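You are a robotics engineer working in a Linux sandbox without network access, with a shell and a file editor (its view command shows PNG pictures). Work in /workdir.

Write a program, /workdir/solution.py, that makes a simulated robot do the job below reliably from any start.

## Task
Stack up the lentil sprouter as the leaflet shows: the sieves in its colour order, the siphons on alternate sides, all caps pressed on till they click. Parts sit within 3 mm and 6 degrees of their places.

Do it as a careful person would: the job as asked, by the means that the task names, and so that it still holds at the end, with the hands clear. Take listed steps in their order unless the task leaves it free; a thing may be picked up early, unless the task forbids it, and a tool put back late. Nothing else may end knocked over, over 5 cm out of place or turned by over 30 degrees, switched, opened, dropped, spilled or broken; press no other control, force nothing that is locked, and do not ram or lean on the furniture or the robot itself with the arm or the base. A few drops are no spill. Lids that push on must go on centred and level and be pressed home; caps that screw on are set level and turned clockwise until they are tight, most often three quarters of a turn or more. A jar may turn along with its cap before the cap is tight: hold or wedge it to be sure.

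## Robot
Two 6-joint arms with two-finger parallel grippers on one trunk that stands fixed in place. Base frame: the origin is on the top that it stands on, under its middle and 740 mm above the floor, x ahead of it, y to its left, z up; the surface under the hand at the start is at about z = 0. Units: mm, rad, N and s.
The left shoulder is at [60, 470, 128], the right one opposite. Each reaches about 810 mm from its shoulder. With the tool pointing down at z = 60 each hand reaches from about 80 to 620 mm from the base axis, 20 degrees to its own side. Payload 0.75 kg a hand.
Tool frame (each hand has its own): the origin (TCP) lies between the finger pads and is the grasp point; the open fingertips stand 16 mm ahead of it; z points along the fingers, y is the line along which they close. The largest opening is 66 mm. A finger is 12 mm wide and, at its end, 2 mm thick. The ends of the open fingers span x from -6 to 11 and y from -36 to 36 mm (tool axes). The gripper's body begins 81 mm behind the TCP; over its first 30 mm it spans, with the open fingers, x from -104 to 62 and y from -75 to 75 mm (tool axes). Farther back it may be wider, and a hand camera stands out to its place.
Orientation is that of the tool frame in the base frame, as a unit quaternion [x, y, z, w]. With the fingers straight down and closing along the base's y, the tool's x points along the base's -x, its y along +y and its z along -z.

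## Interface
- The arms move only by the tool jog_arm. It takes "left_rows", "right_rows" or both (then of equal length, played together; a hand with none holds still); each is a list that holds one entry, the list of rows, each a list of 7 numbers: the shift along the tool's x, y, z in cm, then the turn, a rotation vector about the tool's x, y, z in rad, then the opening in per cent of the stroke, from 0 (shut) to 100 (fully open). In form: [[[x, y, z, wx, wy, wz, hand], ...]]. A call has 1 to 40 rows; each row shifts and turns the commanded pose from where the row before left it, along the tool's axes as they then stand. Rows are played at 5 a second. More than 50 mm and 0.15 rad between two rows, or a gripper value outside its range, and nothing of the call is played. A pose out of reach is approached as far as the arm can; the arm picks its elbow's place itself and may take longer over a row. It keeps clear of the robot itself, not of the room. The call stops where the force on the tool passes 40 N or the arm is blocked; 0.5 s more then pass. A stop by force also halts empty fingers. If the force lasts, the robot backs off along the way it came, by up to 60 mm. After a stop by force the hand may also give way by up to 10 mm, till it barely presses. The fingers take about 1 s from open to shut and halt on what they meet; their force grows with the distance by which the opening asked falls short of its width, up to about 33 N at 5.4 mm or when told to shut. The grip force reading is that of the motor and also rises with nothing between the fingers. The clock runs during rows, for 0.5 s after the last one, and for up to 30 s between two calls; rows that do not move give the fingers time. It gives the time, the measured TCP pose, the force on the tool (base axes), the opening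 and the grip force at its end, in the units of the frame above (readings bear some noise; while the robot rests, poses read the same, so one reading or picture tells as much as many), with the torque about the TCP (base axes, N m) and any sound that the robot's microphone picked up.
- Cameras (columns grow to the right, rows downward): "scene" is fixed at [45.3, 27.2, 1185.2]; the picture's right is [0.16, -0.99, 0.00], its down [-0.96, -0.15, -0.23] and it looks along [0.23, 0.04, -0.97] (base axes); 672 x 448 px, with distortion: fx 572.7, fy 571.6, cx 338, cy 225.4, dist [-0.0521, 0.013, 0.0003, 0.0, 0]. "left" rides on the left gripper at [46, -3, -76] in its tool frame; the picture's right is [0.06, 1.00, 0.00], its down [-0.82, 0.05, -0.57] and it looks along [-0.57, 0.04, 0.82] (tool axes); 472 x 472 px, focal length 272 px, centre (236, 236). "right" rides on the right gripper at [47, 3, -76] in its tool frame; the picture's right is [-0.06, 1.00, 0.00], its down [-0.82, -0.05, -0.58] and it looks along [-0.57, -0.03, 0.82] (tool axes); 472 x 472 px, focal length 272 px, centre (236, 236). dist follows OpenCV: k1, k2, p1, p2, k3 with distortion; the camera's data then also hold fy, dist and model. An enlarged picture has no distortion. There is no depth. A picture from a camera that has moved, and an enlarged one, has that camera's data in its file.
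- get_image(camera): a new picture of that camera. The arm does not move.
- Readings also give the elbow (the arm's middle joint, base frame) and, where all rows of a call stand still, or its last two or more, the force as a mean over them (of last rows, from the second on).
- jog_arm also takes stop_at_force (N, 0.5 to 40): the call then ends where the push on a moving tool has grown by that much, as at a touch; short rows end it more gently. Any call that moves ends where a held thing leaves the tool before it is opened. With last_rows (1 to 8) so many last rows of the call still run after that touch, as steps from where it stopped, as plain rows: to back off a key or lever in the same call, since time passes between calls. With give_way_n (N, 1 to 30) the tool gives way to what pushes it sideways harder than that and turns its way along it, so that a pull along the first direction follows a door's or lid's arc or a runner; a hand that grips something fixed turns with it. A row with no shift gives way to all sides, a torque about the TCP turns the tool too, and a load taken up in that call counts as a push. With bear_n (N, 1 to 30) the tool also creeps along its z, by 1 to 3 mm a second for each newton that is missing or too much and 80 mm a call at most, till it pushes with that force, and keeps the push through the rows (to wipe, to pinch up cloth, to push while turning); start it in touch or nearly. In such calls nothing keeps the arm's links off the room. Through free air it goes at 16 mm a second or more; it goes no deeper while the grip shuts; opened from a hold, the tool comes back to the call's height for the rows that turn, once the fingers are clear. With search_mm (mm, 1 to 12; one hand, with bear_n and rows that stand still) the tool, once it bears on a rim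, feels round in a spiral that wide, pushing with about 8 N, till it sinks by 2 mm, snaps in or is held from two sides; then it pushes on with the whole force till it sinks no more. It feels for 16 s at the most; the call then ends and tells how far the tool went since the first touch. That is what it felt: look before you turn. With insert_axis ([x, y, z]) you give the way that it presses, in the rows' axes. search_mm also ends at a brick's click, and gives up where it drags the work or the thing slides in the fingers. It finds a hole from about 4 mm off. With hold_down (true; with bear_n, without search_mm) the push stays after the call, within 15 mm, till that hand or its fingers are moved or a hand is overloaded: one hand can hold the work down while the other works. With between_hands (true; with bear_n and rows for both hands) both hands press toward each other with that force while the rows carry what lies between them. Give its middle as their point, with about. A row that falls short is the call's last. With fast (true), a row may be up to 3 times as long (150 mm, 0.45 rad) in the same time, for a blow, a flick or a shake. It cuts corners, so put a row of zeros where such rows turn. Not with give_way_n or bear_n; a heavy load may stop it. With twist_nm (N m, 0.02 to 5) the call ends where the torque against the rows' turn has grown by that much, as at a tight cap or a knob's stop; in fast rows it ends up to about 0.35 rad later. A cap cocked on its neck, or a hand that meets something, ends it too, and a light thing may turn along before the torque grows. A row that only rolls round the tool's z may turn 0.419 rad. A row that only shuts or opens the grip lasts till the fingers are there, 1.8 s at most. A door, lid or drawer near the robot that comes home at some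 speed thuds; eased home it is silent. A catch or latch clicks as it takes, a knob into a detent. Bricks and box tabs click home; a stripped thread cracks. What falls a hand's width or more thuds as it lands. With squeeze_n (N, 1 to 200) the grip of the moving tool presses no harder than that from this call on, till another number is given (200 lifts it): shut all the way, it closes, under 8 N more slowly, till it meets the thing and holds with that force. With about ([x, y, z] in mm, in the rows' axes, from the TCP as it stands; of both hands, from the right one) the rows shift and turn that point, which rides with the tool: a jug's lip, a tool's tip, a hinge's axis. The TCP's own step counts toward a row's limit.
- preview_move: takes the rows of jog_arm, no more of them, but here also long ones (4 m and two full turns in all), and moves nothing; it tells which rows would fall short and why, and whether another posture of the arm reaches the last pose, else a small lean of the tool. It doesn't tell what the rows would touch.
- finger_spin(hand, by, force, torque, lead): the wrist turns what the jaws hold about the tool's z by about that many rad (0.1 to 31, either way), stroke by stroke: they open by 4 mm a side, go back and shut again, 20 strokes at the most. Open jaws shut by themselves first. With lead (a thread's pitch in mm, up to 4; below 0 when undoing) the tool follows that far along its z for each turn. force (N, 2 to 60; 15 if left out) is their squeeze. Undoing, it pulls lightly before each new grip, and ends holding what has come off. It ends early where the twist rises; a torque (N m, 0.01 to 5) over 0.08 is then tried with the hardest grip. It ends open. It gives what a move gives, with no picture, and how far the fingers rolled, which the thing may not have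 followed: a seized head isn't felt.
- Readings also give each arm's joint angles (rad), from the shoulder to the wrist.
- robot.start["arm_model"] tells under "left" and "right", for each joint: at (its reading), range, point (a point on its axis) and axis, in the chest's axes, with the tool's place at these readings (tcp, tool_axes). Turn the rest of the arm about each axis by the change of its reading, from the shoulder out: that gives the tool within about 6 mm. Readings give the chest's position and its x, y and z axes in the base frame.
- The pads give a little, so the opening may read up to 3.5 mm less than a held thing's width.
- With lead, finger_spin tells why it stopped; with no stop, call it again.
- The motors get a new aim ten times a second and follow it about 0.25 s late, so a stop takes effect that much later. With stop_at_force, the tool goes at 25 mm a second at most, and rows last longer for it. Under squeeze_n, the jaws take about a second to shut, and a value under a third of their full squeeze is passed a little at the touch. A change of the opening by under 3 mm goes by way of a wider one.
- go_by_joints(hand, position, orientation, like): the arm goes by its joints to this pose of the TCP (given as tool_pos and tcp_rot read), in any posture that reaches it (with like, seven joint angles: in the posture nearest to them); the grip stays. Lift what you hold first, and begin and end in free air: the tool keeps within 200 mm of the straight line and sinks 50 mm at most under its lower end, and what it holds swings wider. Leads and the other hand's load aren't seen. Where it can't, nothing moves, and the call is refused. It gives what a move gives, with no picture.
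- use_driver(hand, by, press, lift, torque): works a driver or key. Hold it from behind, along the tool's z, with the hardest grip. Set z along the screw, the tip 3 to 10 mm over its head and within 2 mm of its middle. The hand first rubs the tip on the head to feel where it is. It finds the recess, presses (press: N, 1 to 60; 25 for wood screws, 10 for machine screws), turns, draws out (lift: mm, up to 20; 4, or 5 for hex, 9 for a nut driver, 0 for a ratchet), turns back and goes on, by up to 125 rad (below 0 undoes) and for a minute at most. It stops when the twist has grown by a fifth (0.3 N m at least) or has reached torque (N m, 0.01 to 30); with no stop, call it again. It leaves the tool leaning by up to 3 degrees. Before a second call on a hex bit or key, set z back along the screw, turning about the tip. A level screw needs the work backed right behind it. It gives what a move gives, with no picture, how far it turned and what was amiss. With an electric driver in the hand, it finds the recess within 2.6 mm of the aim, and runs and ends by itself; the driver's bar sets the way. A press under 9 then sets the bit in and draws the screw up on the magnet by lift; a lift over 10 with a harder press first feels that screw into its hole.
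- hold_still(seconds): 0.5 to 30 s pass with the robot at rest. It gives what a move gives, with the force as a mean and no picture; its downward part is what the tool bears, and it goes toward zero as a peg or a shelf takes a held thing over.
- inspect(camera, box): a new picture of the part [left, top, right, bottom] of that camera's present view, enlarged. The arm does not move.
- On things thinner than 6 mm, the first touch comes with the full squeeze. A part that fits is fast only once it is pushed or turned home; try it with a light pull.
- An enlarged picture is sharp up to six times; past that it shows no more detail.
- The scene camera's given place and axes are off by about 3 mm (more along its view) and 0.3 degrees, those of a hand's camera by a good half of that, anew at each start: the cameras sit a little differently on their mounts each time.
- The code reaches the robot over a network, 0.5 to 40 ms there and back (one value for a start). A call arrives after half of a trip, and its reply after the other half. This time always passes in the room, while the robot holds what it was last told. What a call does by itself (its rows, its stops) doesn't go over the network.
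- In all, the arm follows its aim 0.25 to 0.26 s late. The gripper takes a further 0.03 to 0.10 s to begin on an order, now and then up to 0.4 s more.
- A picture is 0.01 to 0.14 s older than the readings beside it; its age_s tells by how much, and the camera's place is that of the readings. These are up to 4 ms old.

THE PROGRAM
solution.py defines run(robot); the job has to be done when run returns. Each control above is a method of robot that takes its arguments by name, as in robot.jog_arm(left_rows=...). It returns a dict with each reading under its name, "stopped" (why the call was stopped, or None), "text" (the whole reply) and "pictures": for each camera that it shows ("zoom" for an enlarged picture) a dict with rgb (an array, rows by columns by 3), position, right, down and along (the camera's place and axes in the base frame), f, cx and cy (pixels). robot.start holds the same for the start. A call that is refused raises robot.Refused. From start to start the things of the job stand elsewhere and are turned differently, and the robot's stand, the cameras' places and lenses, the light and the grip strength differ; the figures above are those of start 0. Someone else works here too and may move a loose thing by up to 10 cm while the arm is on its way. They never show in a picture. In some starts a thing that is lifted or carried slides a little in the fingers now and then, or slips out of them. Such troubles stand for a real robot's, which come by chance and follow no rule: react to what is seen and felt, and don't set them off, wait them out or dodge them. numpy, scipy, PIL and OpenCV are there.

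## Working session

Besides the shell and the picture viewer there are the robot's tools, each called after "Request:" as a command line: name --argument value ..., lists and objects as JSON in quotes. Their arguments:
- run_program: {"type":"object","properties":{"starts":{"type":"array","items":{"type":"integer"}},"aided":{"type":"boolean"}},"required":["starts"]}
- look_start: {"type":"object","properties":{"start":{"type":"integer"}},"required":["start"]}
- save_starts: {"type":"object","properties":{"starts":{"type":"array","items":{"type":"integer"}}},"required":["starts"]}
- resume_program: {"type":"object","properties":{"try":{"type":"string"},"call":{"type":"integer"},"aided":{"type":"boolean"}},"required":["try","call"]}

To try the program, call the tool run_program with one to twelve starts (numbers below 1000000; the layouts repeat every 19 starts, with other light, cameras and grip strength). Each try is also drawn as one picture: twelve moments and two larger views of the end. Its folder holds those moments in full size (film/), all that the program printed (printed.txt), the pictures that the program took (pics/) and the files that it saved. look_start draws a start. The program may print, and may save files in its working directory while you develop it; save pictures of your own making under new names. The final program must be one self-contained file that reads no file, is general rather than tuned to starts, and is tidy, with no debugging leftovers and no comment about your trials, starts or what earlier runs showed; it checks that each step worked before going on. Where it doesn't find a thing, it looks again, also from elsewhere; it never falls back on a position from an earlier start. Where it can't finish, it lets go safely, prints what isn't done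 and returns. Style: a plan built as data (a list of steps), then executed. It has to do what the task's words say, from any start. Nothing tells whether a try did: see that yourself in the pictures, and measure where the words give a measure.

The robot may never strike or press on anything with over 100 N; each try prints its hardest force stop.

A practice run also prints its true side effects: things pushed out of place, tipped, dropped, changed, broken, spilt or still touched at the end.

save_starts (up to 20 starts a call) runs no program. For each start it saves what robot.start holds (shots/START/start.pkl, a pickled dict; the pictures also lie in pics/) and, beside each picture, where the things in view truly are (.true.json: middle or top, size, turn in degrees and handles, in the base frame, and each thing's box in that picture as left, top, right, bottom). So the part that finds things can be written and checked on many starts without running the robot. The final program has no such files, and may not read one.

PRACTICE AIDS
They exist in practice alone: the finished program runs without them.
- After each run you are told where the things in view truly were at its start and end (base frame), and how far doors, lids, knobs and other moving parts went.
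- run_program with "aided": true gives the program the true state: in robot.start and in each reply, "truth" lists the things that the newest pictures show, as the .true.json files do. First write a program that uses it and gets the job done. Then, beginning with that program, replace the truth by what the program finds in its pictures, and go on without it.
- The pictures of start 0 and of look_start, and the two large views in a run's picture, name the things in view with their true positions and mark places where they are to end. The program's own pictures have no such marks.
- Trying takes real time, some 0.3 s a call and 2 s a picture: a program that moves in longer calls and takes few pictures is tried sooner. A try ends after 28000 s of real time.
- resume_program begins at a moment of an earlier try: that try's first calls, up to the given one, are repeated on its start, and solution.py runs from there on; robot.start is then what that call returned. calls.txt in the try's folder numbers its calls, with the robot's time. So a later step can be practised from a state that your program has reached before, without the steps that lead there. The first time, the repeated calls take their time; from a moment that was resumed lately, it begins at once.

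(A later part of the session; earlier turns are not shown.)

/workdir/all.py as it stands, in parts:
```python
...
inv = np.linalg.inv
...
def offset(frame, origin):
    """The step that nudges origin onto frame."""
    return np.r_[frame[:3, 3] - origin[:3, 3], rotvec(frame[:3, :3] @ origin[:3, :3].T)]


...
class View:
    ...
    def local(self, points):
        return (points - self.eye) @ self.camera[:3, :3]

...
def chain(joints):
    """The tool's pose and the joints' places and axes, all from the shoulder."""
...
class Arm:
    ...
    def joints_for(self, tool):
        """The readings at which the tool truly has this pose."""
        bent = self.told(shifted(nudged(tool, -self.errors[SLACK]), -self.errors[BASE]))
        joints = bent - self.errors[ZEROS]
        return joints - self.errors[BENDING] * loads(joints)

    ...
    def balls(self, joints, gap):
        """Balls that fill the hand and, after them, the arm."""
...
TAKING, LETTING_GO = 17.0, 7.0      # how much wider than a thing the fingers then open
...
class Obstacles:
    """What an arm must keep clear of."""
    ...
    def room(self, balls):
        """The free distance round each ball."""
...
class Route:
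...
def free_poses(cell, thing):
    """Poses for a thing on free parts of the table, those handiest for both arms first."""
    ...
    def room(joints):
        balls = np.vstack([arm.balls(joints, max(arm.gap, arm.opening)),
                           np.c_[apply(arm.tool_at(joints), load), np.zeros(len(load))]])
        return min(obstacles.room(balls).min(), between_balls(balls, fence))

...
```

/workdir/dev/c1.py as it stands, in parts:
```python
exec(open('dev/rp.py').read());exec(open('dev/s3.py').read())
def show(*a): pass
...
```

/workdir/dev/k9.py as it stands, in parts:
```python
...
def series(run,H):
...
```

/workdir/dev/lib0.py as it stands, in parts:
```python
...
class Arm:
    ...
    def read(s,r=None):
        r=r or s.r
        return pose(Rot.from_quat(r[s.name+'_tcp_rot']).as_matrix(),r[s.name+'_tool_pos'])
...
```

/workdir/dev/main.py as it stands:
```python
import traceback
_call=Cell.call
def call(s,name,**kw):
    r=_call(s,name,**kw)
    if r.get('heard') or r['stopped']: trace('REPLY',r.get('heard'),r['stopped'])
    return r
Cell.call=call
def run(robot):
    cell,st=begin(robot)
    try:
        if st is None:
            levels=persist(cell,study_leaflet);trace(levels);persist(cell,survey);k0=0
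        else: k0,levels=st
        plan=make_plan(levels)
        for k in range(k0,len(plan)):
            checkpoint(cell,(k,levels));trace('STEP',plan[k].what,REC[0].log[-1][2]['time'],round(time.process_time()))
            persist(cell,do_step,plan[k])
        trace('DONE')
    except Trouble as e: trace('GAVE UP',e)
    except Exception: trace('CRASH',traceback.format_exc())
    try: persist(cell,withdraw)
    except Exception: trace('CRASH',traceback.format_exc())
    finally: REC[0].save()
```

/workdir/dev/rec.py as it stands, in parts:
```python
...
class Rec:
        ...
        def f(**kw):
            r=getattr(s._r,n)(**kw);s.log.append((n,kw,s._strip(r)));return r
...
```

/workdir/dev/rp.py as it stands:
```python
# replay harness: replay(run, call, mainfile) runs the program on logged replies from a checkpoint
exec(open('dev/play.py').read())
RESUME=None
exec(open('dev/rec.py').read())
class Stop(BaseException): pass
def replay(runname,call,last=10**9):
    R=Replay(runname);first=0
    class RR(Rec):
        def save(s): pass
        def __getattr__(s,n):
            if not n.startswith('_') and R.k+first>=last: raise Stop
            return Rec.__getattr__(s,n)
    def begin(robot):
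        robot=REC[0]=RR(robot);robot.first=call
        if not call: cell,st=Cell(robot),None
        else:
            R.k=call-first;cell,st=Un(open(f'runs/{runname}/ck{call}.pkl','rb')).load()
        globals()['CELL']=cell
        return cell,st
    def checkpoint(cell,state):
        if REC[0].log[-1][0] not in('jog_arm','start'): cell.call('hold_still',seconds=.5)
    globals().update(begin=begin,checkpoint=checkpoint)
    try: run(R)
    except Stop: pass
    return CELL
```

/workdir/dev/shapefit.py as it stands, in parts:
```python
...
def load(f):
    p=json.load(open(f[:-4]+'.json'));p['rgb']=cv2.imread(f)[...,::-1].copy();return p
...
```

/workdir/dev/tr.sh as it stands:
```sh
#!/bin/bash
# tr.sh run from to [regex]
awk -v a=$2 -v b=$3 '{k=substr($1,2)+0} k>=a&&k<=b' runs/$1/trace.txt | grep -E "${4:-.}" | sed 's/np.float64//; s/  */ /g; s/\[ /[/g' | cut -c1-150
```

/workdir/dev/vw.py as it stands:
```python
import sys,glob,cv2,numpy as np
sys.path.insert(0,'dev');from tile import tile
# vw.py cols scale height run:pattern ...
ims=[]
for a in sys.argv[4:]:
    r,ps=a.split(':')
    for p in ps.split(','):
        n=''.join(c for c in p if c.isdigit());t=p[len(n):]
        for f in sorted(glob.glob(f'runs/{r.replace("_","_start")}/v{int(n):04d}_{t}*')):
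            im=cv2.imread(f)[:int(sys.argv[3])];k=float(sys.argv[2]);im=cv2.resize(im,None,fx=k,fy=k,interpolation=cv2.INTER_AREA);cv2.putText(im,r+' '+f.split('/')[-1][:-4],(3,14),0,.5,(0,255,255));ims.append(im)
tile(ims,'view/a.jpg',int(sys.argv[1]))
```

View /workdir/view/a.jpg

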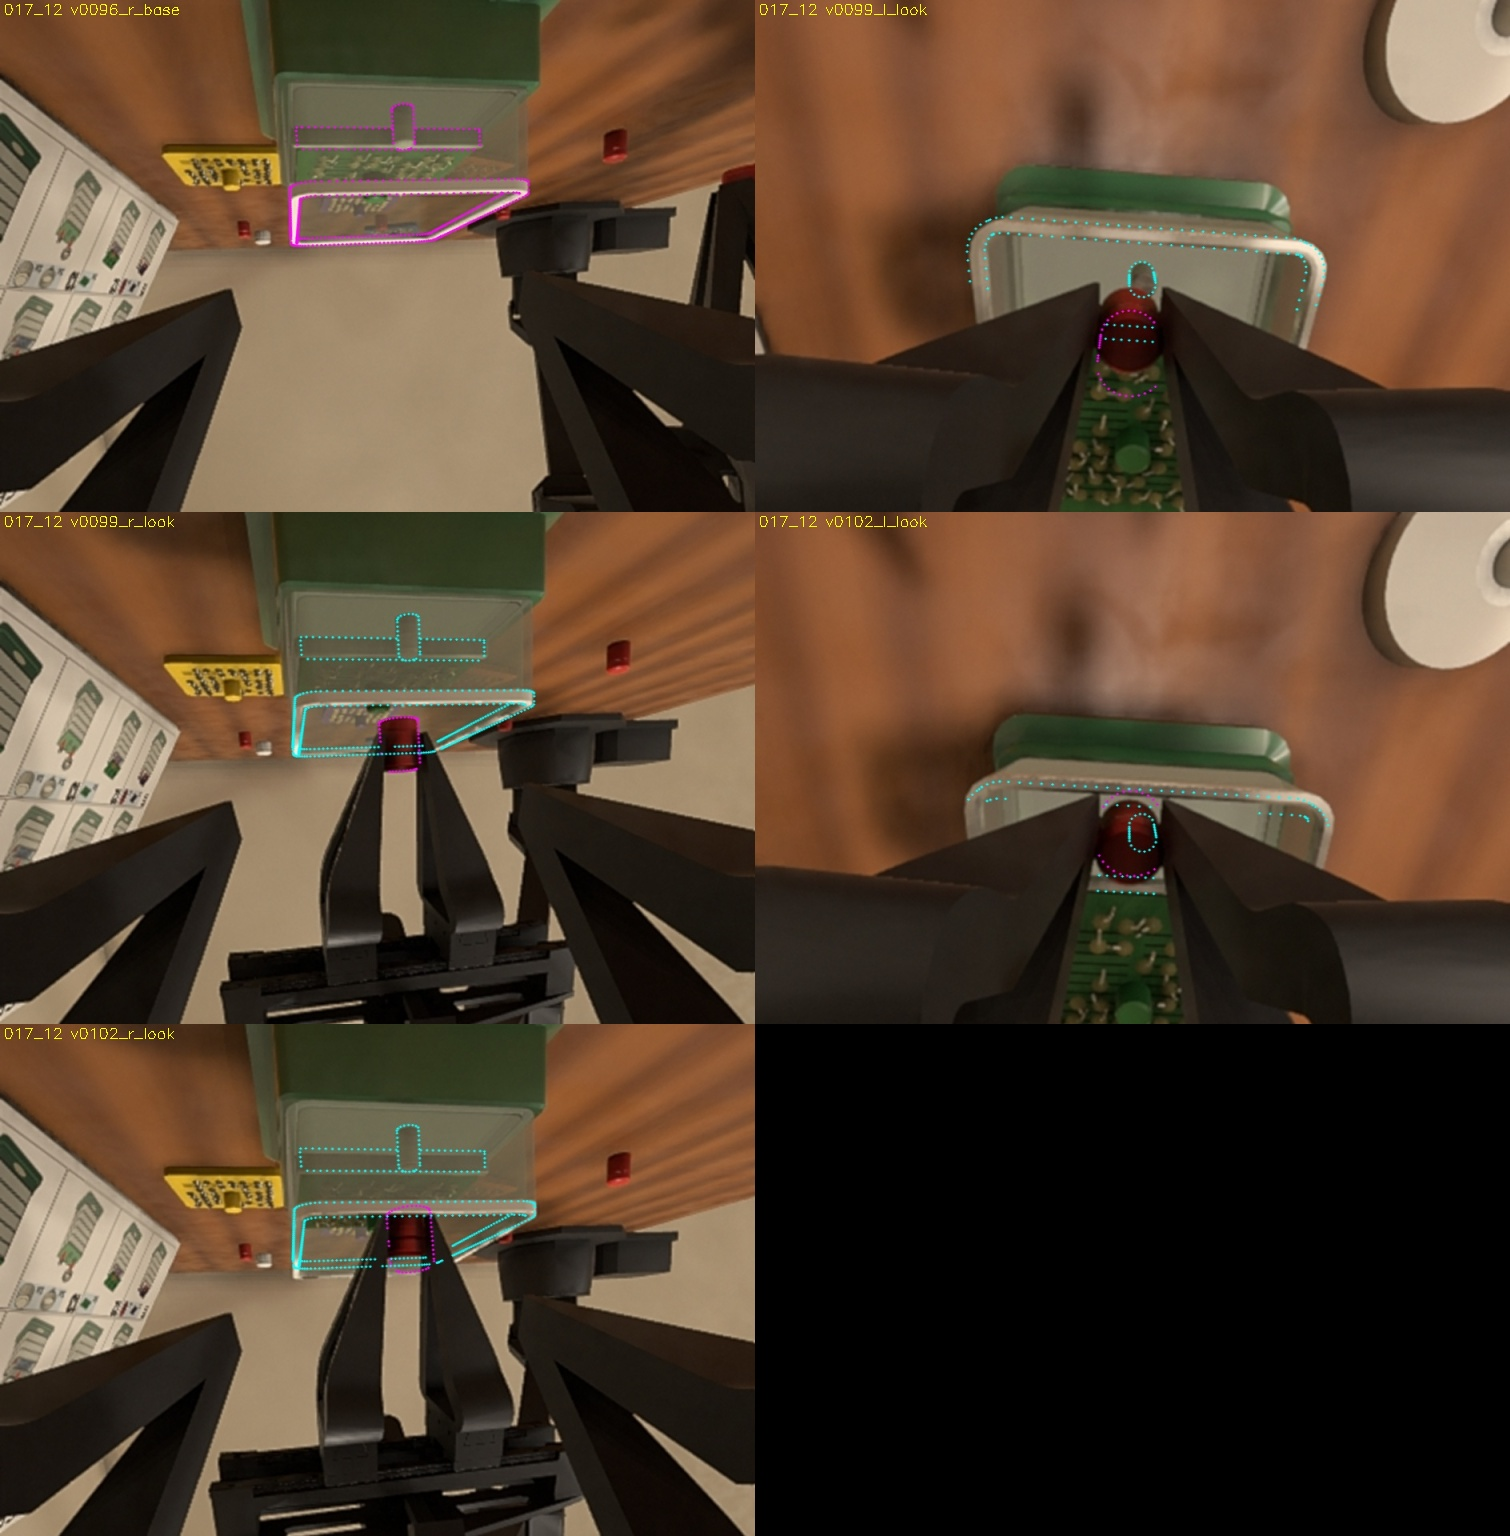

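```bash
cd /workdir && dev/tr.sh 017_start2 386 425 'misfit|STEP|route|moved|RETRY'; echo; dev/tr.sh 017_start2 476 612 | grep -v settle | cut -c1-120; python3 dev/vw.py 3 0.55 700 017_2:391,392,411r,414r,415r,416r,519r,524r,525r,537r,543r,555r,603
```

```text
[386] misfit [0.62 0.9 0.3 0.21 -0.12 0.05] 0.6 err [0.47 -0.23 0.29] tilt 0
[388] misfit [0.58 0.68 -0.57 -0.22 0.04 -0.2 ] -0.3 err [0.49 -0.3 -0.57] tilt 0
[392] misfit [0.48 0.49 -0.34 -0.2 0.29 -0.12] 0.1 err [0.47 -0.5 -0.34] tilt 0
[393] STEP blue sieve 604.1 122
[393] route blue sieve [154.51 246.37 0.08] 2.0565354748107314 ('left', (4, (-0.2792526803190927)))
[409] misfit [-0.43 1.75 62.89 0.07 -0.72 0.64] 63.4 err [-0.64 -0.69 0.19] tilt 1
[412] misfit [2.04 -0.41 49.74 -0.34 -0. 0.13] 50.0 err [-0.06 -0.78 0.03] tilt 1
[419] moved blue sieve 0.8762317738212314
[419] misfit [0.6 -1.61 31.98 -0.02 0.87 -0.12] 32.6 err [-0.36 -1.03 0.27] tilt 1
[419] RETRY [1. 0.02 0. ]
[419] misfit [0.6 -1.61 31.98 -0.02 0.87 -0.12] 32.6 err [-0.36 -1.03 0.27] tilt 1
[423] misfit [1.52 -1.31 41.14 0.09 -0.24 -0.21] 41.3 err [-0.59 -0.75 0.42] tilt 1

[478] misfit [-1.7 1.33 6.5 -0.42 -0.36 0.01] 7.0 err [-0.85 0.97 -0.22] tilt 2
[480] touch H blue 0.98/0.94
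[481] touch H blue 1.00/0.50
[481] misfit [0.8 -3.18 8.38 -1.55 -0.85 -0.02] 9.9 err [0.57 -2.35 0.66] tilt 3
[481] RETRY [-0.42 1.43 0. ]
[481] misfit [0.8 -3.18 8.38 -1.55 -0.85 -0.02] 9.9 err [0.57 -2.35 0.66] tilt 3
[482] TROUBLE the blue sieve would not go into its place
[490] route blue sieve [120.02 1.44 0. ] 1.7859544921289883 ('left', (4, (-0.2792526803190927)))
[492] take H blue 1.00/0.96
[494] take H blue 1.00/0.73
[499] gap 10.2
[502] base H tray 0.88/1.00
[505] look H blue 0.97/1.00 tray 0.85/0.78
[505] look H blue 1.00/0.49 tray 1.00/0.22
[505] misfit [-0.58 2.32 62.25 -1.16 -0.29 3.35] 63.2 err [-0.79 -0.93 -0.5 ] tilt 2
[508] look H blue 0.98/0.98 tray 0.85/0.64
[508] look H blue 1.00/0.49 tray 0.99/0.25
[508] misfit [0.16 0.31 50.61 -0.41 -0.17 0.12] 51.0 err [-0.02 -1.06 -0.13] tilt 1
[514] touch H blue 0.94/0.66
[515] touch H blue 1.00/0.35
[515] misfit [1.17 -0.2 27.55 -1.06 0.72 -0.02] 28.7 err [0.13 -0.46 0.8 ] tilt 1
[518] misfit [-0.67 1.29 3.1 -0.57 -0.18 -0.04] 3.6 err [-0.85 1.95 0.35] tilt 1
[520] touch H blue 0.96/0.72
[521] touch H blue 0.99/0.44
[521] misfit [-0.18 -1.66 2.3 -0.07 -0.62 -0.07] 2.7 err [0.57 -1.07 -0.44] tilt 1
[524] end H blue 1.00/0.76
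[525] end H blue 0.97/0.61
[525] misfit [-1.08 -1.44 -0.11 0.33 -0.03 -0.04] 0.1 err [-0.24 -0.93 0.15] tilt 0
[526] STEP siphon cap 3 787.3 132
[526] route siphon cap [166.78 67.44 -0.15] 2.702894325772851 ('left', (0, (-0.4188790204786391)))
[529] take H sipho 1.00/1.00
[531] take H sipho 1.00/1.00
[536] gap 13.9
[539] base H tray 0.89/1.00
[542] look H sipho 0.84/0.98 tray 0.88/0.95
[542] look H sipho 1.00/0.74 tray 0.96/0.29
[542] misfit [-0.35 1.79 44.81 -0.47 -0.15 -0.12] 44.9 err [-0.08 0.85 -0.67] tilt 1
[545] look H sipho 0.85/0.68 tray 0.88/0.93
[545] look H sipho 1.00/0.59 tray 0.92/0.29
[545] misfit [-1.65 -1.18 26.96 -0.4 0.2 -0.4 ] 27.0 err [-0.33 0.86 -0.53] tilt 1
[551] REPLY None stopped in row 5 (left hand): it sank and bears again, or is held from two sides; the commanded pose is
[551] press None stopped in row 5 (left hand): it sank and bears again, or is held from two sides; the commanded pose is
[551] misfit [1.01 -5.49 2.47 -2.9 -0.86 0.14] 2.9 err [0.16 -2.05 -1.03] tilt 27
[551] RETRY [-0.29 0.96 0. ]
[551] misfit [1.01 -5.49 2.47 -2.9 -0.86 0.14] 2.9 err [0.16 -2.05 -1.03] tilt 27
[555] moved siphon cap 0.5202049066389223
[555] nobase H tray 0.00/0.00
[555] TROUBLE the stack is not where it was seen
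[573] route siphon cap [268.93 -134.72 -0.27] 1.9239620717081114 ('right', (0, (-0.13962634015954636)))
[576] take H sipho 0.98/1.00
[578] take H sipho 1.00/1.00
[581] gap 13.9
[584] nobase H tray 0.31/0.90
[584] TROUBLE the stack is not where it was seen
[599] TROUBLE the right arm stopped short: None
[600] route siphon cap [96.42 8.51 16.44] 1.8474269384718012 ('right', (0, (-0.13962634015954636)))
[603] moved siphon cap 0.6262906021035002
[603] take H sipho 0.76/1.00
[605] take H sipho 0.51/1.00
[607] gap 0.1
[608] TROUBLE the fingers did not close on the siphon cap
[609] route siphon cap [94.99 7.96 15.67] 1.8257231883751293 ('right', (0, (-0.13962634015954636)))
[611] take H sipho 0.68/1.00
```

View /workdir/view/a.jpg

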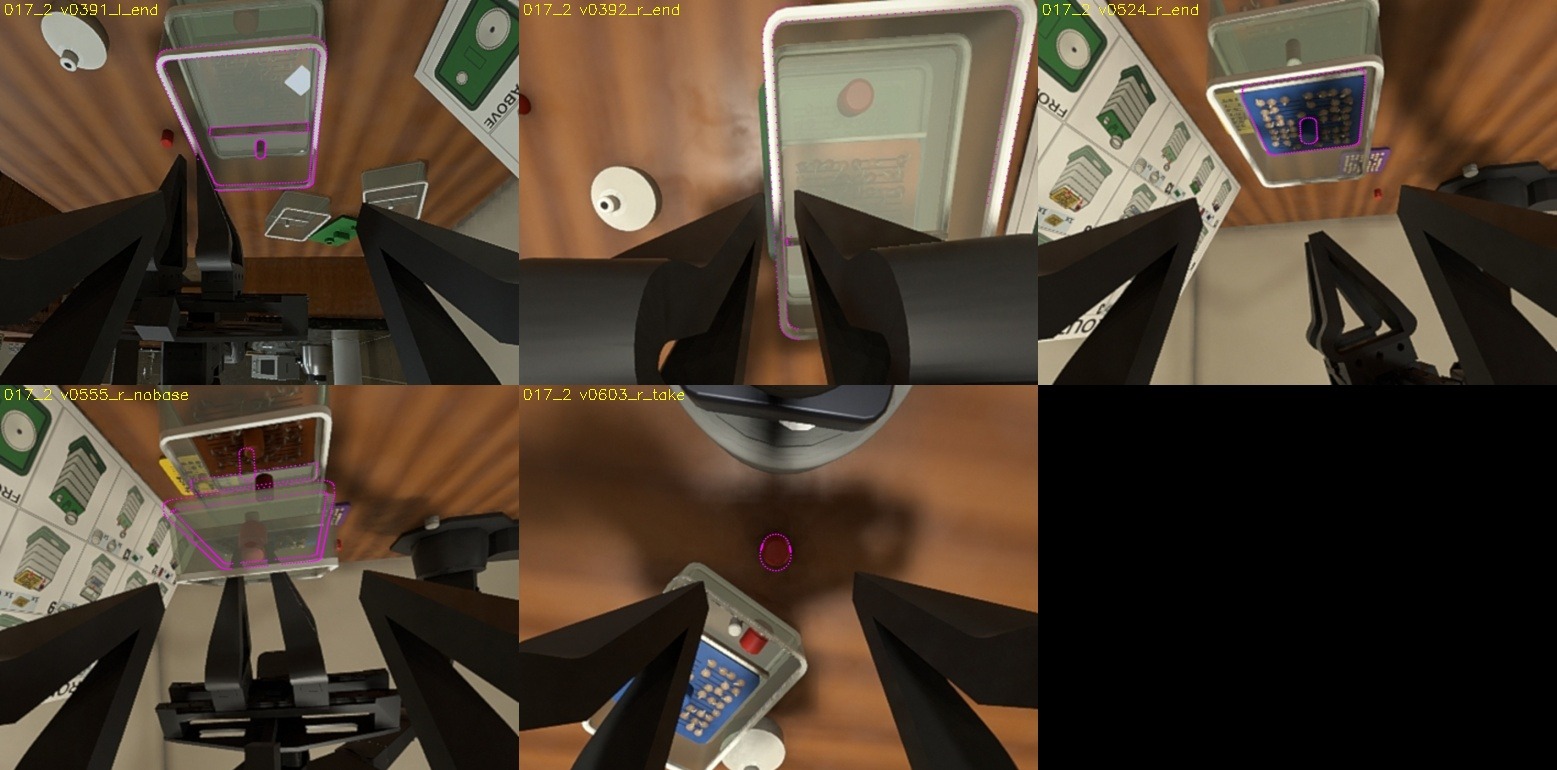

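```bash
cd /workdir && dev/tr.sh 017_start2 545 551 settle; dev/tr.sh 017_start2 412 440 'settle|misfit'; python3 dev/k7.py 017_start2 left 540 551;  python3 dev/k7.py 017_start2 left 410 420; python3 - <<'E'
import pickle,glob,numpy as np
for r in sorted(glob.glob('/workdir/runs/017*')):
  log=pickle.load(open(r+'/log.pkl','rb'))
  for k,(n,kw,x) in enumerate(log):
    if 'bear_n' in kw:
        a=list(kw)[0][:-5];p=log[k-1][2]
        print(r[-7:],k,kw['bear_n'],x.get('heard'),np.round(np.subtract(x[a+'_tool_pos'],p[a+'_tool_pos']),1),round(x['time']-p['time'],1),[ (kk,v) for kk,v in x.items() if 'touch' in kk or 'went' in kk or 'search' in kk])
E
```

```text
[546] settle [0.55 -0.93 -2.04]
[547] settle [0.69 -1.59 4.49]
[548] settle [1.57 -0.44 -1.73]
[549] settle [2.28 -0.14 2.62]
[412] misfit [2.04 -0.41 49.74 -0.34 -0. 0.13] 50.0 err [-0.06 -0.78 0.03] tilt 1
[413] settle [0.94 -1.15 -8.93]
[414] settle [0.52 -0.85 -9.04]
[415] settle [0.45 0.31 -9.24]
[416] settle [1.89 -2.09 -4.99]
[417] settle [0.83 -1.49 -5.42]
[419] misfit [0.6 -1.61 31.98 -0.02 0.87 -0.12] 32.6 err [-0.36 -1.03 0.27] tilt 1
[419] misfit [0.6 -1.61 31.98 -0.02 0.87 -0.12] 32.6 err [-0.36 -1.03 0.27] tilt 1
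[423] misfit [1.52 -1.31 41.14 0.09 -0.24 -0.21] 41.3 err [-0.59 -0.75 0.42] tilt 1
[424] settle [0.95 -1.43 -9.43]
[425] settle [0.37 0.13 -7.77]
[426] settle [1.24 -1.01 -7.23]
[427] settle [0.57 -2.67 -8.62]
[428] settle [1.29 -1.5 -5.93]
[430] misfit [1.82 -1.72 31.87 0.27 0.07 0.18] 32.1 err [0.76 -1.18 0.15] tilt 1
[430] misfit [1.82 -1.72 31.87 0.27 0.07 0.18] 32.1 err [0.76 -1.18 0.15] tilt 1
[434] misfit [0.16 -2.19 44.3 -0.25 0.31 0.03] 44.6 err [0.11 -0.58 -0.42] tilt 1
[435] settle [1.37 -1.7 -7.33]
[436] settle [0.02 -1.08 -7.97]
[437] settle [0.33 -0.87 -10.17]
[438] settle [0.55 -0.27 -9.47]
[439] settle [0.89 -1.13 -3.96]
540 dA [  272.8   310.3  -739.1    47.1  -135.7 -1705.8] dq [  277.8   266.4  -721.3    39.5  -140.  -1693.6] lead [ -2.3  51.6 -26.4   4.8   8.1 -10.7] fr [22.8  6.3]
543 dA [ -5.2 -17.   84.    1.4 -65.5  19.3] dq [ -5.3  -1.2  62.1   1.8 -57.3  13.5] lead [-2.1 36.  -4.5  4.3 -0.1 -5. ] fr [22.8  6.3]
546 dA [  0.6 -14.7  35.7   7.7 -30.1   5.1] dq [ -1.2   1.7  23.    4.6 -19.8   3.7] lead [ -0.3  19.7   8.3   7.4 -10.4  -3.7] fr [22.9  6.3]
547 dA [-3.7  5.6  1.9  3.1 -2.7 -5.5] dq [ -0.3  -1.5  23.2   1.2 -17.4  -0.1] lead [ -3.7  26.7 -13.    9.2   4.3  -9. ] fr [22.8  6.3]
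548 dA [ -1.5   1.  -15.1   0.3   9.7  -2.6] dq [ -1.6   2.8 -25.   -0.8  19.8  -0.8] lead [ -3.6  24.9  -3.2  10.3  -5.8 -10.8] fr [22.9  6.3]
549 dA [-0.1  0.1 13.4 -0.2 -8.2 -0.1] dq [ -4.   -0.7  14.2   7.6 -12.2  -9. ] lead [ 0.3 25.7 -4.   2.4 -1.8 -1.8] fr [22.9  6.3]
550 dA [  5.7   0.1  26.6  -9.9 -22.9  14.4] dq [  2.4  -5.6  19.1  -7.5 -21.3   7.5] lead [ 3.6 31.4  3.5  0.1 -3.3  5. ] fr [22.9  6.3]
410 dA [  3.9 -23.3  71.  -14.1 -58.3   1.7] dq [  8.5   3.1  37.1 -17.6 -42.1   7.5] lead [ 0.7 25.2  2.5  0.6 -4.8  1.3] fr [21.7  6.2]
413 dA [ -7.2 -41.5  38.5   5.4 -30.8 -11.3] dq [ -4.7 -12.4  37.9   3.4 -31.3  -7.7] lead [-1.7 -4.   3.2  2.6 -4.3 -2.2] fr [21.7  6.2]
414 dA [  1.2  43.6 -12.6   0.2  -0.6   1.5] dq [-0.2  1.2 -2.1  1.6 -0.3 -0.2] lead [-0.3 38.4 -7.3  1.2 -4.5 -0.6] fr [21.7  6.2]
415 dA [ 2.4  0.2 -1.2 -4.9 -0.3  2.3] dq [ 1.   1.7 -3.8 -5.5 -1.6  1. ] lead [ 1.1 37.  -4.7  1.8 -3.2  0.7] fr [21.7  6.2]
416 dA [-2.8 -0.5 14.2  4.7  4.9 -3. ] dq [-0.8  0.2 11.9  2.3  4.1  0.3] lead [-0.9 36.2 -2.4  4.2 -2.5 -2.6] fr [21.7  6.2]
417 dA [  1.1  -4.   40.2   2.2 -39.7  -7.4] dq [  1.1  -2.   36.    0.6 -36.5  -3.5] lead [-0.9 34.3  1.8  5.8 -5.6 -6.5] fr [21.7  6.2]
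420 dA [   0.1   14.3 -104.9   -3.6   79.8   22.2] dq [ -0.9   9.6 -92.5   3.   73.6  12.1] lead [  0.2  39.1 -10.6  -0.8   0.6   3.5] fr [21.7  6.2]
_start0 123 15 snap [ -0.2  -1.7 -11.7] 2.2 [('the left tool went since the first touch', [0.0, -1.2, -0.2])]
_start0 209 15 snap [ -2.   -2.1 -12. ] 4.1 [('the left tool went since the first touch', [-1.9, -1.9, -12.1])]
_start0 310 15 snap [  0.6  -2.3 -12.6] 2.5 [('the left tool went since the first touch', [0.5, -1.2, -0.8])]
start13 142 15 None [  2.4   4.7 -11.5] 7.7 [('the right tool went since the first touch', [2.0, 4.0, -9.3])]
start13 152 15 snap [  1.8   2.2 -18.3] 8.5 [('the right tool went since the first touch', [0.3, 1.0, -0.7])]
start13 310 15 None [  2.2   1.7 -13.3] 6.5 [('the left tool went since the first touch', [1.7, 1.3, -11.7])]
start13 311 24 snap [ 2.6 -0.7  0. ] 9.5 [('the left tool went since the first touch', [2.3, -0.8, -0.1])]
start13 401 15 snap [  0.9  -2.6 -10.9] 3.5 [('the left tool went since the first touch', [0.2, -2.4, -0.8])]
start13 504 15 snap [-0.1  0.3 -7.7] 2.7 [('the right tool went since the first touch', [-0.2, 0.2, -0.9])]
start13 596 15 snap [ 1.1  0.1 -7.4] 1.9 [('the left tool went since the first touch', [0.4, -0.1, -0.6])]
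start13 690 15 snap [ 0.9  1.9 -7.3] 2.1 [('the right tool went since the first touch', [0.3, 0.1, -0.8])]
start16 162 15 snap [  1.3  -4.6 -12.3] 7.2 [('the left tool went since the first touch', [0.2, -1.7, -1.2])]
start16 248 15 snap [ 0.4 -0.1 -6.9] 2.2 [('the left tool went since the first touch', [0.1, -0.1, 0.3])]
start16 334 15 snap [  1.9  -2.8 -10.6] 3.3 [('the left tool went since the first touch', [1.0, -2.6, -1.1])]
start16 452 15 snap [ -0.2   0.4 -12.7] 3.6 [('the left tool went since the first touch', [0.7, 0.3, -10.0])]
start16 706 15 snap [ -0.1  -0.4 -11.3] 4.0 [('the left tool went since the first touch', [-0.1, -1.4, -1.0])]
_start2 279 15 snap [ 0.3  0.6 -5.3] 2.0 [('the right tool went since the first touch', [0.1, 0.4, -0.8])]
_start2 364 15 snap [  0.8   2.3 -10.1] 3.2 [('the right tool went since the first touch', [0.3, 1.7, -0.6])]
_start2 551 15 None [ 2.  -3.6 -9.5] 6.4 [('the left tool went since the first touch', [2.0, -2.8, -9.1])]
_start5 125 15 None [-0.6 -3.6 -6.3] 18.1 [('the right tool went since the first touch', [-1.4, -5.1, -2.6])]
_start5 126 24 None [-0.7 -3.8 -0.8] 17.2 [('the right tool went since the first touch', [-0.5, -3.8, -0.6])]
_start5 163 15 None [-1.3 -4.3 -8.7] 18.1 [('the right tool went since the first touch', [-1.8, -5.1, -3.3])]
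_start5 164 24 None [-2.1 -2.6 -0.2] 16.9 [('the right tool went since the first touch', [-1.7, -2.5, -0.1])]
_start5 195 15 None [-0.8 -1.6 -8.1] 17.3 [('the right tool went since the first touch', [-0.9, -2.0, -3.7])]
_start5 196 24 None [-1.5  0.8 -0.2] 16.7 [('the right tool went since the first touch', [-1.6, 0.9, -0.2])]
_start5 228 15 None [ -0.8  -3.2 -10.8] 17.8 [('the right tool went since the first touch', [-1.2, -4.2, -4.3])]
_start5 229 24 None [-1.3 -1.3 -0.9] 16.7 [('the right tool went since the first touch', [-0.9, -1.3, -0.5])]
_start6 122 15 snap [ -2.4   3.8 -13. ] 7.6 [('the left tool went since the first touch', [-3.1, 4.9, -12.1])]
_start6 233 15 snap [ -1.6  -0.2 -10.8] 3.3 [('the left tool went since the first touch', [-1.4, -0.2, -10.4])]
_start6 319 15 snap [ -4.    2.9 -12.8] 7.1 [('the left tool went since the first touch', [-4.2, 3.2, -12.4])]
_start6 404 15 snap [ -5.6  -0.2 -12.1] 7.4 [('the left tool went since the first touch', [-5.6, -0.8, -11.9])]
_start6 585 15 snap [ -1.5   1.9 -11.7] 4.2 [('the left tool went since the first touch', [-1.4, 2.0, -11.6])]
```

```bash
cd /workdir && cat > /tmp/q.py <<'E'
__name__='x'
exec(open('dev/k9.py').read())
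np.set_printoptions(precision=1)
Z=[];N=[];D=[]
for r in sorted(glob.glob('runs/01[67]*')):
  L=pickle.load(open(r+'/log.pkl','rb'))
  for d in series(r[5:],0):
    k=d['k'];key=d['arm']+'_joint angles'
    p=next(L[i][2] for i in range(k-1,-1,-1) if key in L[i][2])
    q1=np.delete(L[k][2][key],2);q0=np.delete(p[key],2)
    span=np.ptp(d['A'],axis=0)*1e3
    rec=(span,(q1-q0)*1e3,(d['q']-d['q0'])*1e3,len(d['A']),offset(chain(d['q'])[0],chain(d['q0'])[0])-offset(chain(q1)[0],chain(q0)[0]),offset(chain(d['q'])[0],chain(d['q0'])[0]))
    (Z if span.max()<1e-3 else N).append(rec)
print('zero',len(Z),np.std([z[1] for z in Z],0),np.std([z[2] for z in Z],0),np.median(np.abs([z[1] for z in Z]),0))
for lo,hi in((0,5),(5,20),(20,60),(60,400)):
  S=[z for z in N if lo<z[0].max()<=hi]
  print(lo,hi,len(S),'jointread',np.array([np.std([z[1][j] for z in S if z[0][j]<3] or [0]) for j in range(6)]),'ik',np.array([np.std([z[2][j] for z in S if z[0][j]<3] or [0]) for j in range(6)]),'pose-vs-joints',np.std([z[4] for z in S],0)*(1,1,1,1e3,1e3,1e3))
E
OMP_NUM_THREADS=1 python3 /tmp/q.py
```

```text
zero 254 [1.4 2.4 3.2 3.1 3.8 3.7] [1.4 2.4 3.4 3.3 4.  4. ] [0. 0. 1. 1. 2. 0.]
0 5 8 jointread [1.3 3.5 3.9 3.3 3.4 1.3] ik [1.4 3.3 3.8 3.4 2.9 2.3] pose-vs-joints [0.3 0.9 0.3 2.3 1.2 3.5]
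5 20 349 jointread [1.8 2.6 6.1 2.6 4.9 3.2] ik [1.8 3.  6.5 2.9 5.3 3.5] pose-vs-joints [0.4 1.3 0.5 6.7 1.5 4.3]
20 60 950 jointread [2.1 5.2 5.9 3.9 5.3 4.1] ik [1.9 5.2 5.4 3.9 5.1 4.2] pose-vs-joints [0.4 1.2 0.5 8.6 1.5 6.2]
60 400 894 jointread [2.4 4.5 1.2 3.2 4.1 4.1] ik [2.4 4.5 0.4 3.4 4.2 4.2] pose-vs-joints [ 0.4 43.1  0.5 73.6  1.5 95.8]
```

```bash
cd /workdir && cat > /tmp/q.py <<'E'
__name__='x'
exec(open('dev/k9.py').read())
for run,ks in (('017_start0',(367,368,369)),('017_start2',(597,598,599))):
  L=pickle.load(open(f'runs/{run}/log.pkl','rb'))
  for d in series(run,0):
    if d['k'] in ks:
        print(run,d['k'],d['arm'],[(k,v) for k,v in L[d['k']][2].items() if 'reach' in k]);print(d['A'][::4]);print(d['A'][-1],d['q'])
E
OMP_NUM_THREADS=1 python3 /tmp/q.py; python3 dev/vw.py 3 0.55 700 017_0:361,364,365 017_5:120,130
```

```text
017_start0 367 right []
[[ 1.43  0.41  1.22 -0.94  1.22  1.36]
 [ 1.33  0.48  0.97 -0.68  1.38  0.97]
 [ 1.19  0.6   0.66 -0.34  1.56  0.49]
 [ 1.06  0.7   0.37 -0.03  1.73  0.05]]
[ 1.05  0.71  0.34  0.    1.75 -0.  ] [ 1.05  0.77  0.2  -0.01  1.83  0.  ]
017_start0 369 right [('right hand out of reach, approached as far as the arm can', 'row 1 (row 1: the arm is stretched; short by 44.0 mm and 0.052 rad)')]
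[[ 1.05  0.71  0.34  0.    1.75 -0.  ]
 [ 1.05  0.42  0.62 -0.    1.71  0.01]
 [ 0.8   0.23  0.88  0.    1.73  0.  ]
 [ 0.51  0.03  1.16  0.    1.76  0.  ]
 [ 0.19 -0.2   1.47  0.    1.78 -0.  ]
 [-0.   -0.33  1.65  0.    1.8  -0.  ]]
[-0.   -0.33  1.65  0.    1.8  -0.  ] [ 1.05  0.75  0.25 -0.01  1.8   0.  ]
017_start2 597 right []
[[1.44 0.56 1.42 0.15 1.25 0.89]
 [1.43 0.57 1.43 0.15 1.22 0.88]]
[1.43 0.58 1.43 0.15 1.21 0.88] [1.45 0.55 1.42 0.16 1.22 0.9 ]
017_start2 598 right []
[[1.43 0.58 1.43 0.15 1.21 0.88]
 [1.43 0.57 1.43 0.15 1.21 0.88]]
[1.43 0.58 1.43 0.14 1.21 0.88] [1.45 0.55 1.42 0.15 1.22 0.9 ]
017_start2 599 right [('right hand out of reach, approached as far as the arm can', "row 1 (row 1: the arm can't take that pose from this posture; short by 0.0 mm and 0.052 rad)")]
[[1.43 0.58 1.43 0.14 1.21 0.88]]
[1.43 0.58 1.43 0.14 1.21 0.88] [1.45 0.55 1.42 0.16 1.22 0.9 ]
```

View /workdir/view/a.jpg

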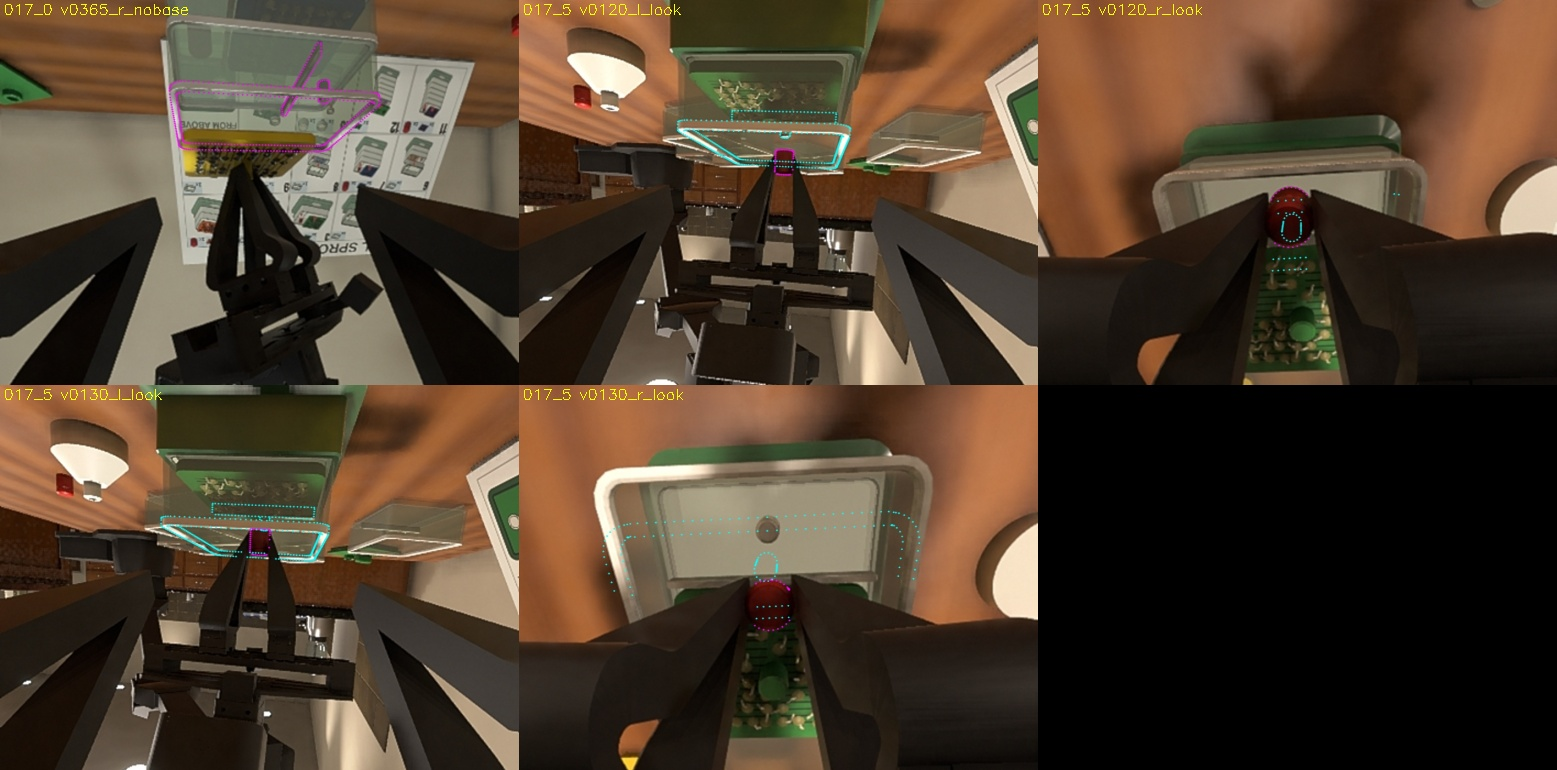

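```bash
cd /workdir && cat > /tmp/q.py <<'E'
__name__='x'
exec(open('dev/k9.py').read())
for r in sorted(glob.glob('runs/01[67]*')):
  L=pickle.load(open(r+'/log.pkl','rb'));n=0
  for d in series(r[5:],0):
    k=d['k'];q1=np.delete(L[k][2][d['arm']+'_joint angles'],2)
    if abs(q1-d['q']).max()>0.1:
        n+=1
        if n<2: print(r,k,d['arm'],q1,d['q']);print(d['A'][::3])
  print(r,n)
E
OMP_NUM_THREADS=1 python3 /tmp/q.py
```

```text
runs/016_start1 14 left [ 0.7   0.15  1.32  0.01  1.68 -0.  ] [-0.7   0.15  1.32 -0.01  1.68  0.  ]
[[ 0.   -0.3   1.64 -0.    1.8   0.  ]
 [-0.2  -0.18  1.54 -0.    1.77  0.  ]
 [-0.46 -0.01  1.42 -0.    1.72  0.  ]
 [-0.67  0.12  1.32 -0.01  1.69  0.  ]]
runs/016_start1 36
runs/016_start11 14 left [ 0.7   0.14  1.32  0.    1.68 -0.  ] [-0.7   0.14  1.32 -0.    1.68  0.  ]
[[ 0.   -0.33  1.65  0.    1.8   0.  ]
 [-0.2  -0.18  1.54 -0.    1.76  0.  ]
 [-0.46 -0.02  1.42 -0.    1.72  0.  ]
 [-0.67  0.12  1.32 -0.    1.69  0.01]]
runs/016_start11 34
runs/016_start16 13 left [ 0.7   0.15  1.32 -0.    1.68  0.  ] [-0.7   0.15  1.32  0.    1.68 -0.  ]
[[ 0.   -0.33  1.64 -0.    1.8   0.  ]
 [-0.2  -0.18  1.54 -0.    1.76 -0.  ]
 [-0.46 -0.02  1.42  0.    1.72 -0.  ]
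 [-0.67  0.12  1.32  0.    1.69 -0.  ]]
runs/016_start16 37
runs/016_start32 16 left [0.7  0.14 1.31 0.   1.69 0.  ] [-0.7   0.14  1.31 -0.    1.68 -0.  ]
[[ 0.   -0.33  1.65  0.    1.8   0.  ]
 [-0.2  -0.18  1.54 -0.    1.76 -0.  ]
 [-0.46 -0.02  1.42 -0.    1.72 -0.  ]
 [-0.67  0.12  1.32 -0.    1.69 -0.  ]]
runs/016_start32 29
runs/016_start5 14 left [ 0.7   0.14  1.32 -0.    1.68 -0.  ] [-0.7   0.14  1.32  0.    1.68  0.  ]
[[ 0.   -0.33  1.65 -0.    1.8   0.  ]
 [-0.2  -0.18  1.54  0.    1.76  0.  ]
 [-0.46 -0.01  1.42  0.    1.72  0.  ]
 [-0.67  0.12  1.32  0.    1.69  0.  ]]
runs/016_start5 28
runs/017_start0 16 left [ 0.69  0.14  1.33  0.01  1.68 -0.  ] [-0.69  0.14  1.32 -0.    1.68 -0.  ]
[[ 0.   -0.33  1.65 -0.    1.8   0.  ]
 [-0.2  -0.18  1.54 -0.    1.76  0.  ]
 [-0.46 -0.01  1.42 -0.    1.72  0.  ]
 [-0.67  0.12  1.32 -0.    1.69  0.  ]]
runs/017_start0 113
runs/017_start11 14 left [ 0.7   0.14  1.32 -0.    1.68 -0.01] [-0.7   0.14  1.32  0.    1.68  0.  ]
[[ 0.   -0.33  1.65  0.    1.8   0.  ]
 [-0.2  -0.18  1.54  0.    1.76  0.  ]
 [-0.46 -0.02  1.42  0.    1.72  0.  ]
 [-0.67  0.12  1.32  0.    1.68  0.01]]
runs/017_start11 11
runs/017_start12 14 left [ 0.7   0.15  1.31 -0.    1.68 -0.  ] [-0.7   0.15  1.32  0.    1.68 -0.  ]
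[[ 0.   -0.33  1.63  0.    1.8   0.  ]
 [-0.2  -0.18  1.54  0.    1.76  0.  ]
 [-0.46 -0.02  1.42  0.    1.72  0.  ]
 [-0.67  0.12  1.32  0.    1.69  0.  ]]
runs/017_start12 27
runs/017_start13 7 left [ 0.52 -0.51  1.73 -0.    1.14 -0.01] [-0.52 -0.51  1.73  0.    1.14  0.01]
[[ 0.   -0.33  1.65  0.    1.8   0.  ]
 [-0.13 -0.37  1.66  0.    1.63  0.  ]
 [-0.33 -0.45  1.69  0.    1.39  0.  ]
 [-0.5  -0.52  1.72  0.    1.16  0.  ]]
runs/017_start13 160
runs/017_start14 7 left [ 0.53 -0.52  1.74 -0.01  1.13  0.01] [-0.53 -0.51  1.74  0.    1.13 -0.01]
[[ 0.   -0.33  1.65  0.    1.8   0.  ]
 [-0.13 -0.38  1.66  0.    1.63  0.  ]
 [-0.32 -0.45  1.7   0.    1.39 -0.  ]
 [-0.5  -0.52  1.72  0.    1.16 -0.  ]]
runs/017_start14 21
runs/017_start16 13 left [ 0.7   0.14  1.32 -0.    1.68 -0.  ] [-0.7   0.14  1.32  0.    1.68  0.  ]
[[ 0.   -0.33  1.64 -0.    1.8   0.  ]
 [-0.2  -0.18  1.54 -0.    1.77  0.  ]
 [-0.46 -0.02  1.42  0.    1.72  0.  ]
 [-0.67  0.12  1.32  0.    1.69  0.  ]]
runs/017_start16 141
runs/017_start2 15 left [ 0.7   0.14  1.32  0.    1.68 -0.  ] [-0.7   0.14  1.32 -0.    1.68  0.  ]
[[ 0.   -0.33  1.64  0.    1.8   0.  ]
 [-0.2  -0.18  1.54  0.    1.76  0.  ]
 [-0.46 -0.01  1.42 -0.    1.72  0.  ]
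 [-0.67  0.12  1.32 -0.    1.69  0.  ]]
runs/017_start2 162
runs/017_start5 14 left [ 0.7   0.14  1.32 -0.    1.69 -0.01] [-0.7   0.14  1.32  0.    1.68  0.01]
[[ 0.   -0.33  1.65 -0.    1.8   0.  ]
 [-0.2  -0.18  1.54  0.    1.76  0.  ]
 [-0.46 -0.01  1.42  0.    1.72  0.  ]
 [-0.67  0.12  1.32  0.    1.69  0.  ]]
runs/017_start5 32
runs/017_start6 14 left [ 0.69  0.14  1.32 -0.    1.69  0.  ] [-0.7   0.14  1.32  0.    1.69 -0.  ]
[[ 0.   -0.33  1.64 -0.    1.8   0.  ]
 [-0.2  -0.18  1.54 -0.    1.76 -0.  ]
 [-0.46 -0.01  1.42  0.    1.72 -0.  ]
 [-0.67  0.12  1.32  0.    1.69 -0.  ]]
runs/017_start6 175
```

```bash
cd /workdir && cat > /tmp/q.py <<'E'
__name__='x'
exec(open('dev/k9.py').read())
for r in sorted(glob.glob('runs/01[67]*')):
  L=pickle.load(open(r+'/log.pkl','rb'));n=0
  for d in series(r[5:],0):
    k=d['k'];q1=np.delete(L[k][2][d['arm']+'_joint angles'],2)*((-1,1,1,-1,1,-1) if d['arm']=='left' else 1)
    if abs(q1-d['q']).max()>0.1:
        n+=1
        if n<2: print(r,k,d['arm'],q1,d['q'])
L=pickle.load(open('runs/017_start2/log.pkl','rb'))
for k in range(592,601):
    n,kw,r=L[k]
    if n=='jog_arm': print(k,list(kw),np.array(list(kw.values())[0][0])[[0,-1]].ravel(),r['right_joint angles'],r['right_tool_pos'],r['right_force'])
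E
OMP_NUM_THREADS=1 python3 /tmp/q.py; dev/tr.sh 017_start2 584 600
```

```text
594 ['right_rows'] [-0.83  1.2   0.42 -0.    0.01 -0.01  0.    0.22  0.23  0.18  0.    0.   -0.    0.  ] [1.45, 0.497, 0.0, 1.337, 0.119, 1.391, 0.932] [93.3, -1.7, 88.1] [-0.3, -12.1, -0.2]
596 ['right_rows'] [ 0.01 -0.29  0.51  0.01  0.01  0.    0.   -0.02 -0.    0.1  -0.    0.   -0.    0.  ] [1.445, 0.553, 0.0, 1.4, 0.145, 1.264, 0.899] [92.1, 2.2, 42.4] [-1.2, 3.1, 10.5]
597 ['right_rows'] [-0.06  0.32 -0.48 -0.01 -0.01 -0.    0.   -0.01 -0.01  0.07  0.    0.    0.    0.  ] [1.445, 0.552, 0.0, 1.419, 0.157, 1.22, 0.899] [90.3, 5.5, 38.3] [-2.0, 9.5, 23.3]
598 ['right_rows'] [ 0.05  0.6  -1.37 -0.03 -0.02  0.    0.   -0.01 -0.02  0.05  0.    0.   -0.    0.  ] [1.447, 0.552, 0.0, 1.419, 0.154, 1.22, 0.899] [90.5, 5.4, 38.1] [-2.8, 2.1, 18.6]
599 ['right_rows'] [-0.    0.    0.    0.    0.    0.   33.18 -0.    0.    0.    0.    0.    0.   33.18] [1.447, 0.552, 0.0, 1.419, 0.157, 1.22, 0.897] [89.9, 5.6, 38.3] [0.3, 0.8, 0.6]
600 ['right_rows'] [-0.02  0.45 -1.75 -0.02 -0.02 -0.   33.18  0.02  0.01 -0.12 -0.    0.    0.   33.18] [1.431, 0.471, 0.0, 1.433, 0.152, 1.267, 0.89] [96.3, -3.0, 72.9] [-0.2, -0.1, -5.9]
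[584] nobase H tray 0.31/0.90
[584] TROUBLE the stack is not where it was seen
[597] settle [3.85 -8.07 -17.63]
[598] settle [3.6 -7.96 -17.42]
[599] TROUBLE the right arm stopped short: None
[600] route siphon cap [96.42 8.51 16.44] 1.8474269384718012 ('right', (0, (-0.13962634015954636)))
```

```bash
cd /workdir && cp -r src /tmp/src017 && cat > /tmp/q.py <<'E'
exec(open('dev/rp.py').read());exec(open('dev/main.py').read())
import os
ck=max(k for k in [int(f.split('ck')[1][:-4]) for f in glob.glob('runs/017_start0/ck*')])
TR=open('/dev/null','w')
cell=replay('017_start0',ck,9999)
arm=[a for a in cell.arms if a.load][0];t=arm.load
print(arm.name,t.local,inv(arm.grasp.tool),arm.grasp.family,arm.errors)
F=free_poses(cell,t);print([f[:2,3] for f in F])
for target in F[:8]:
    for turn in t.shape.turns:
        tool=target@inv(t.local@turn);q=arm.joints_for(tool);b=arm.balls(q,arm.gap+TAKING);print(q,(Obstacles(arm).room(b)/(1.5+.25*b[:,3])).min())
E
OMP_NUM_THREADS=1 python3 /tmp/q.py
```

```text
left [[ 0.67  0.57 -0.47  6.38]
 [ 0.67 -0.74  0.06 -1.58]
 [-0.32 -0.36 -0.88 16.37]
 [ 0.    0.    0.    1.  ]] [[ 0.74  0.62 -0.28  6.63]
 [ 0.64 -0.77 -0.    0.  ]
 [-0.21 -0.18 -0.96 23.42]
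 [ 0.    0.    0.    1.  ]] (2, np.float64(0.2792526803190927)) [-0.01  0.02 -0.01  0.05  0.02  0.03  0.   -0.   -0.   -0.    0.    0.   -0.99 -0.05  1.56  0.   -0.    0.   -0.    0.   -0.  ]
[array([160.,   0.]), array([160.,   0.]), array([160., -80.]), array([160., -80.]), array([140.,  80.]), array([140.,  80.]), array([ 100., -120.]), array([ 100., -120.]), array([100., 140.]), array([100., 140.]), array([180., 140.]), array([180., 140.]), array([ 160., -160.]), array([ 160., -160.]), array([ 100., -200.]), array([ 100., -200.]), array([240., 180.]), array([240., 180.]), array([ 160., -240.]), array([ 160., -240.]), array([280., 240.]), array([280., 240.]), array([ 460., -100.]), array([ 460., -100.]), array([140., 200.]), array([140., 200.]), array([ 240., -260.]), array([ 240., -260.]), array([ 460., -180.]), array([ 460., -180.]), array([ 320., -280.]), array([ 320., -280.]), array([ 100., -280.]), array([ 100., -280.]), array([ 420., -260.]), array([ 420., -260.]), array([ 240., -340.]), array([ 240., -340.]), array([260., 320.]), array([260., 320.]), array([ 380., -320.]), array([ 380., -320.]), array([360., 240.]), array([360., 240.]), array([440., 240.]), array([440., 240.]), array([ 320., -360.]), array([ 320., -360.]), array([ 160., -320.]), array([ 160., -320.]), array([ 460., -320.]), array([ 460., -320.]), array([ 420., -380.]), array([ 420., -380.]), array([200., 360.]), array([200., 360.]), array([260., 400.]), array([260., 400.])]
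[-1.25  0.89  0.93 -0.3   1.73  2.71] -0.4885866015968579
[-1.49  0.39  1.86  0.58  0.6  -1.15] -0.4865748677478732
[-1.16  0.45  1.75 -0.68  0.8   1.63] -0.4874692544695177
[-1.49  0.81  1.09  0.3   1.59 -2.31] -0.48863029799013086
[-1.28  1.26  0.21 -0.35  2.06  2.57] -2.574690099031915
[-1.5   0.61  1.47  0.47  0.75 -1.02] -0.4867745446995562
[-1.22  0.67  1.35 -0.59  0.92  1.44] -0.4875530249272548
[-1.5   1.26  0.21  0.33  2.   -2.16] -1.731122410606561
[-1.23  0.59  1.5  -0.29  1.48  2.79] -0.48795775556794996
[-1.53  0.19  2.19  0.72  0.52 -1.35] -0.4862861093211473
[-1.13  0.25  2.1  -0.78  0.7   1.79] -0.4869538588906202
[-1.53  0.54  1.59  0.29  1.38 -2.41] -0.4879726420537054
[-1.39  1.27  0.21 -0.39  2.03  2.46] -3.9022205322443684
[-1.62  0.74  1.22  0.45  0.9  -1.07] -3.4024465804057615
[-1.36  0.75  1.21 -0.54  0.91  1.27] -0.48720605715225557
[-1.6   1.27  0.21  0.3   2.03 -2.26] -3.8199549521436693
```

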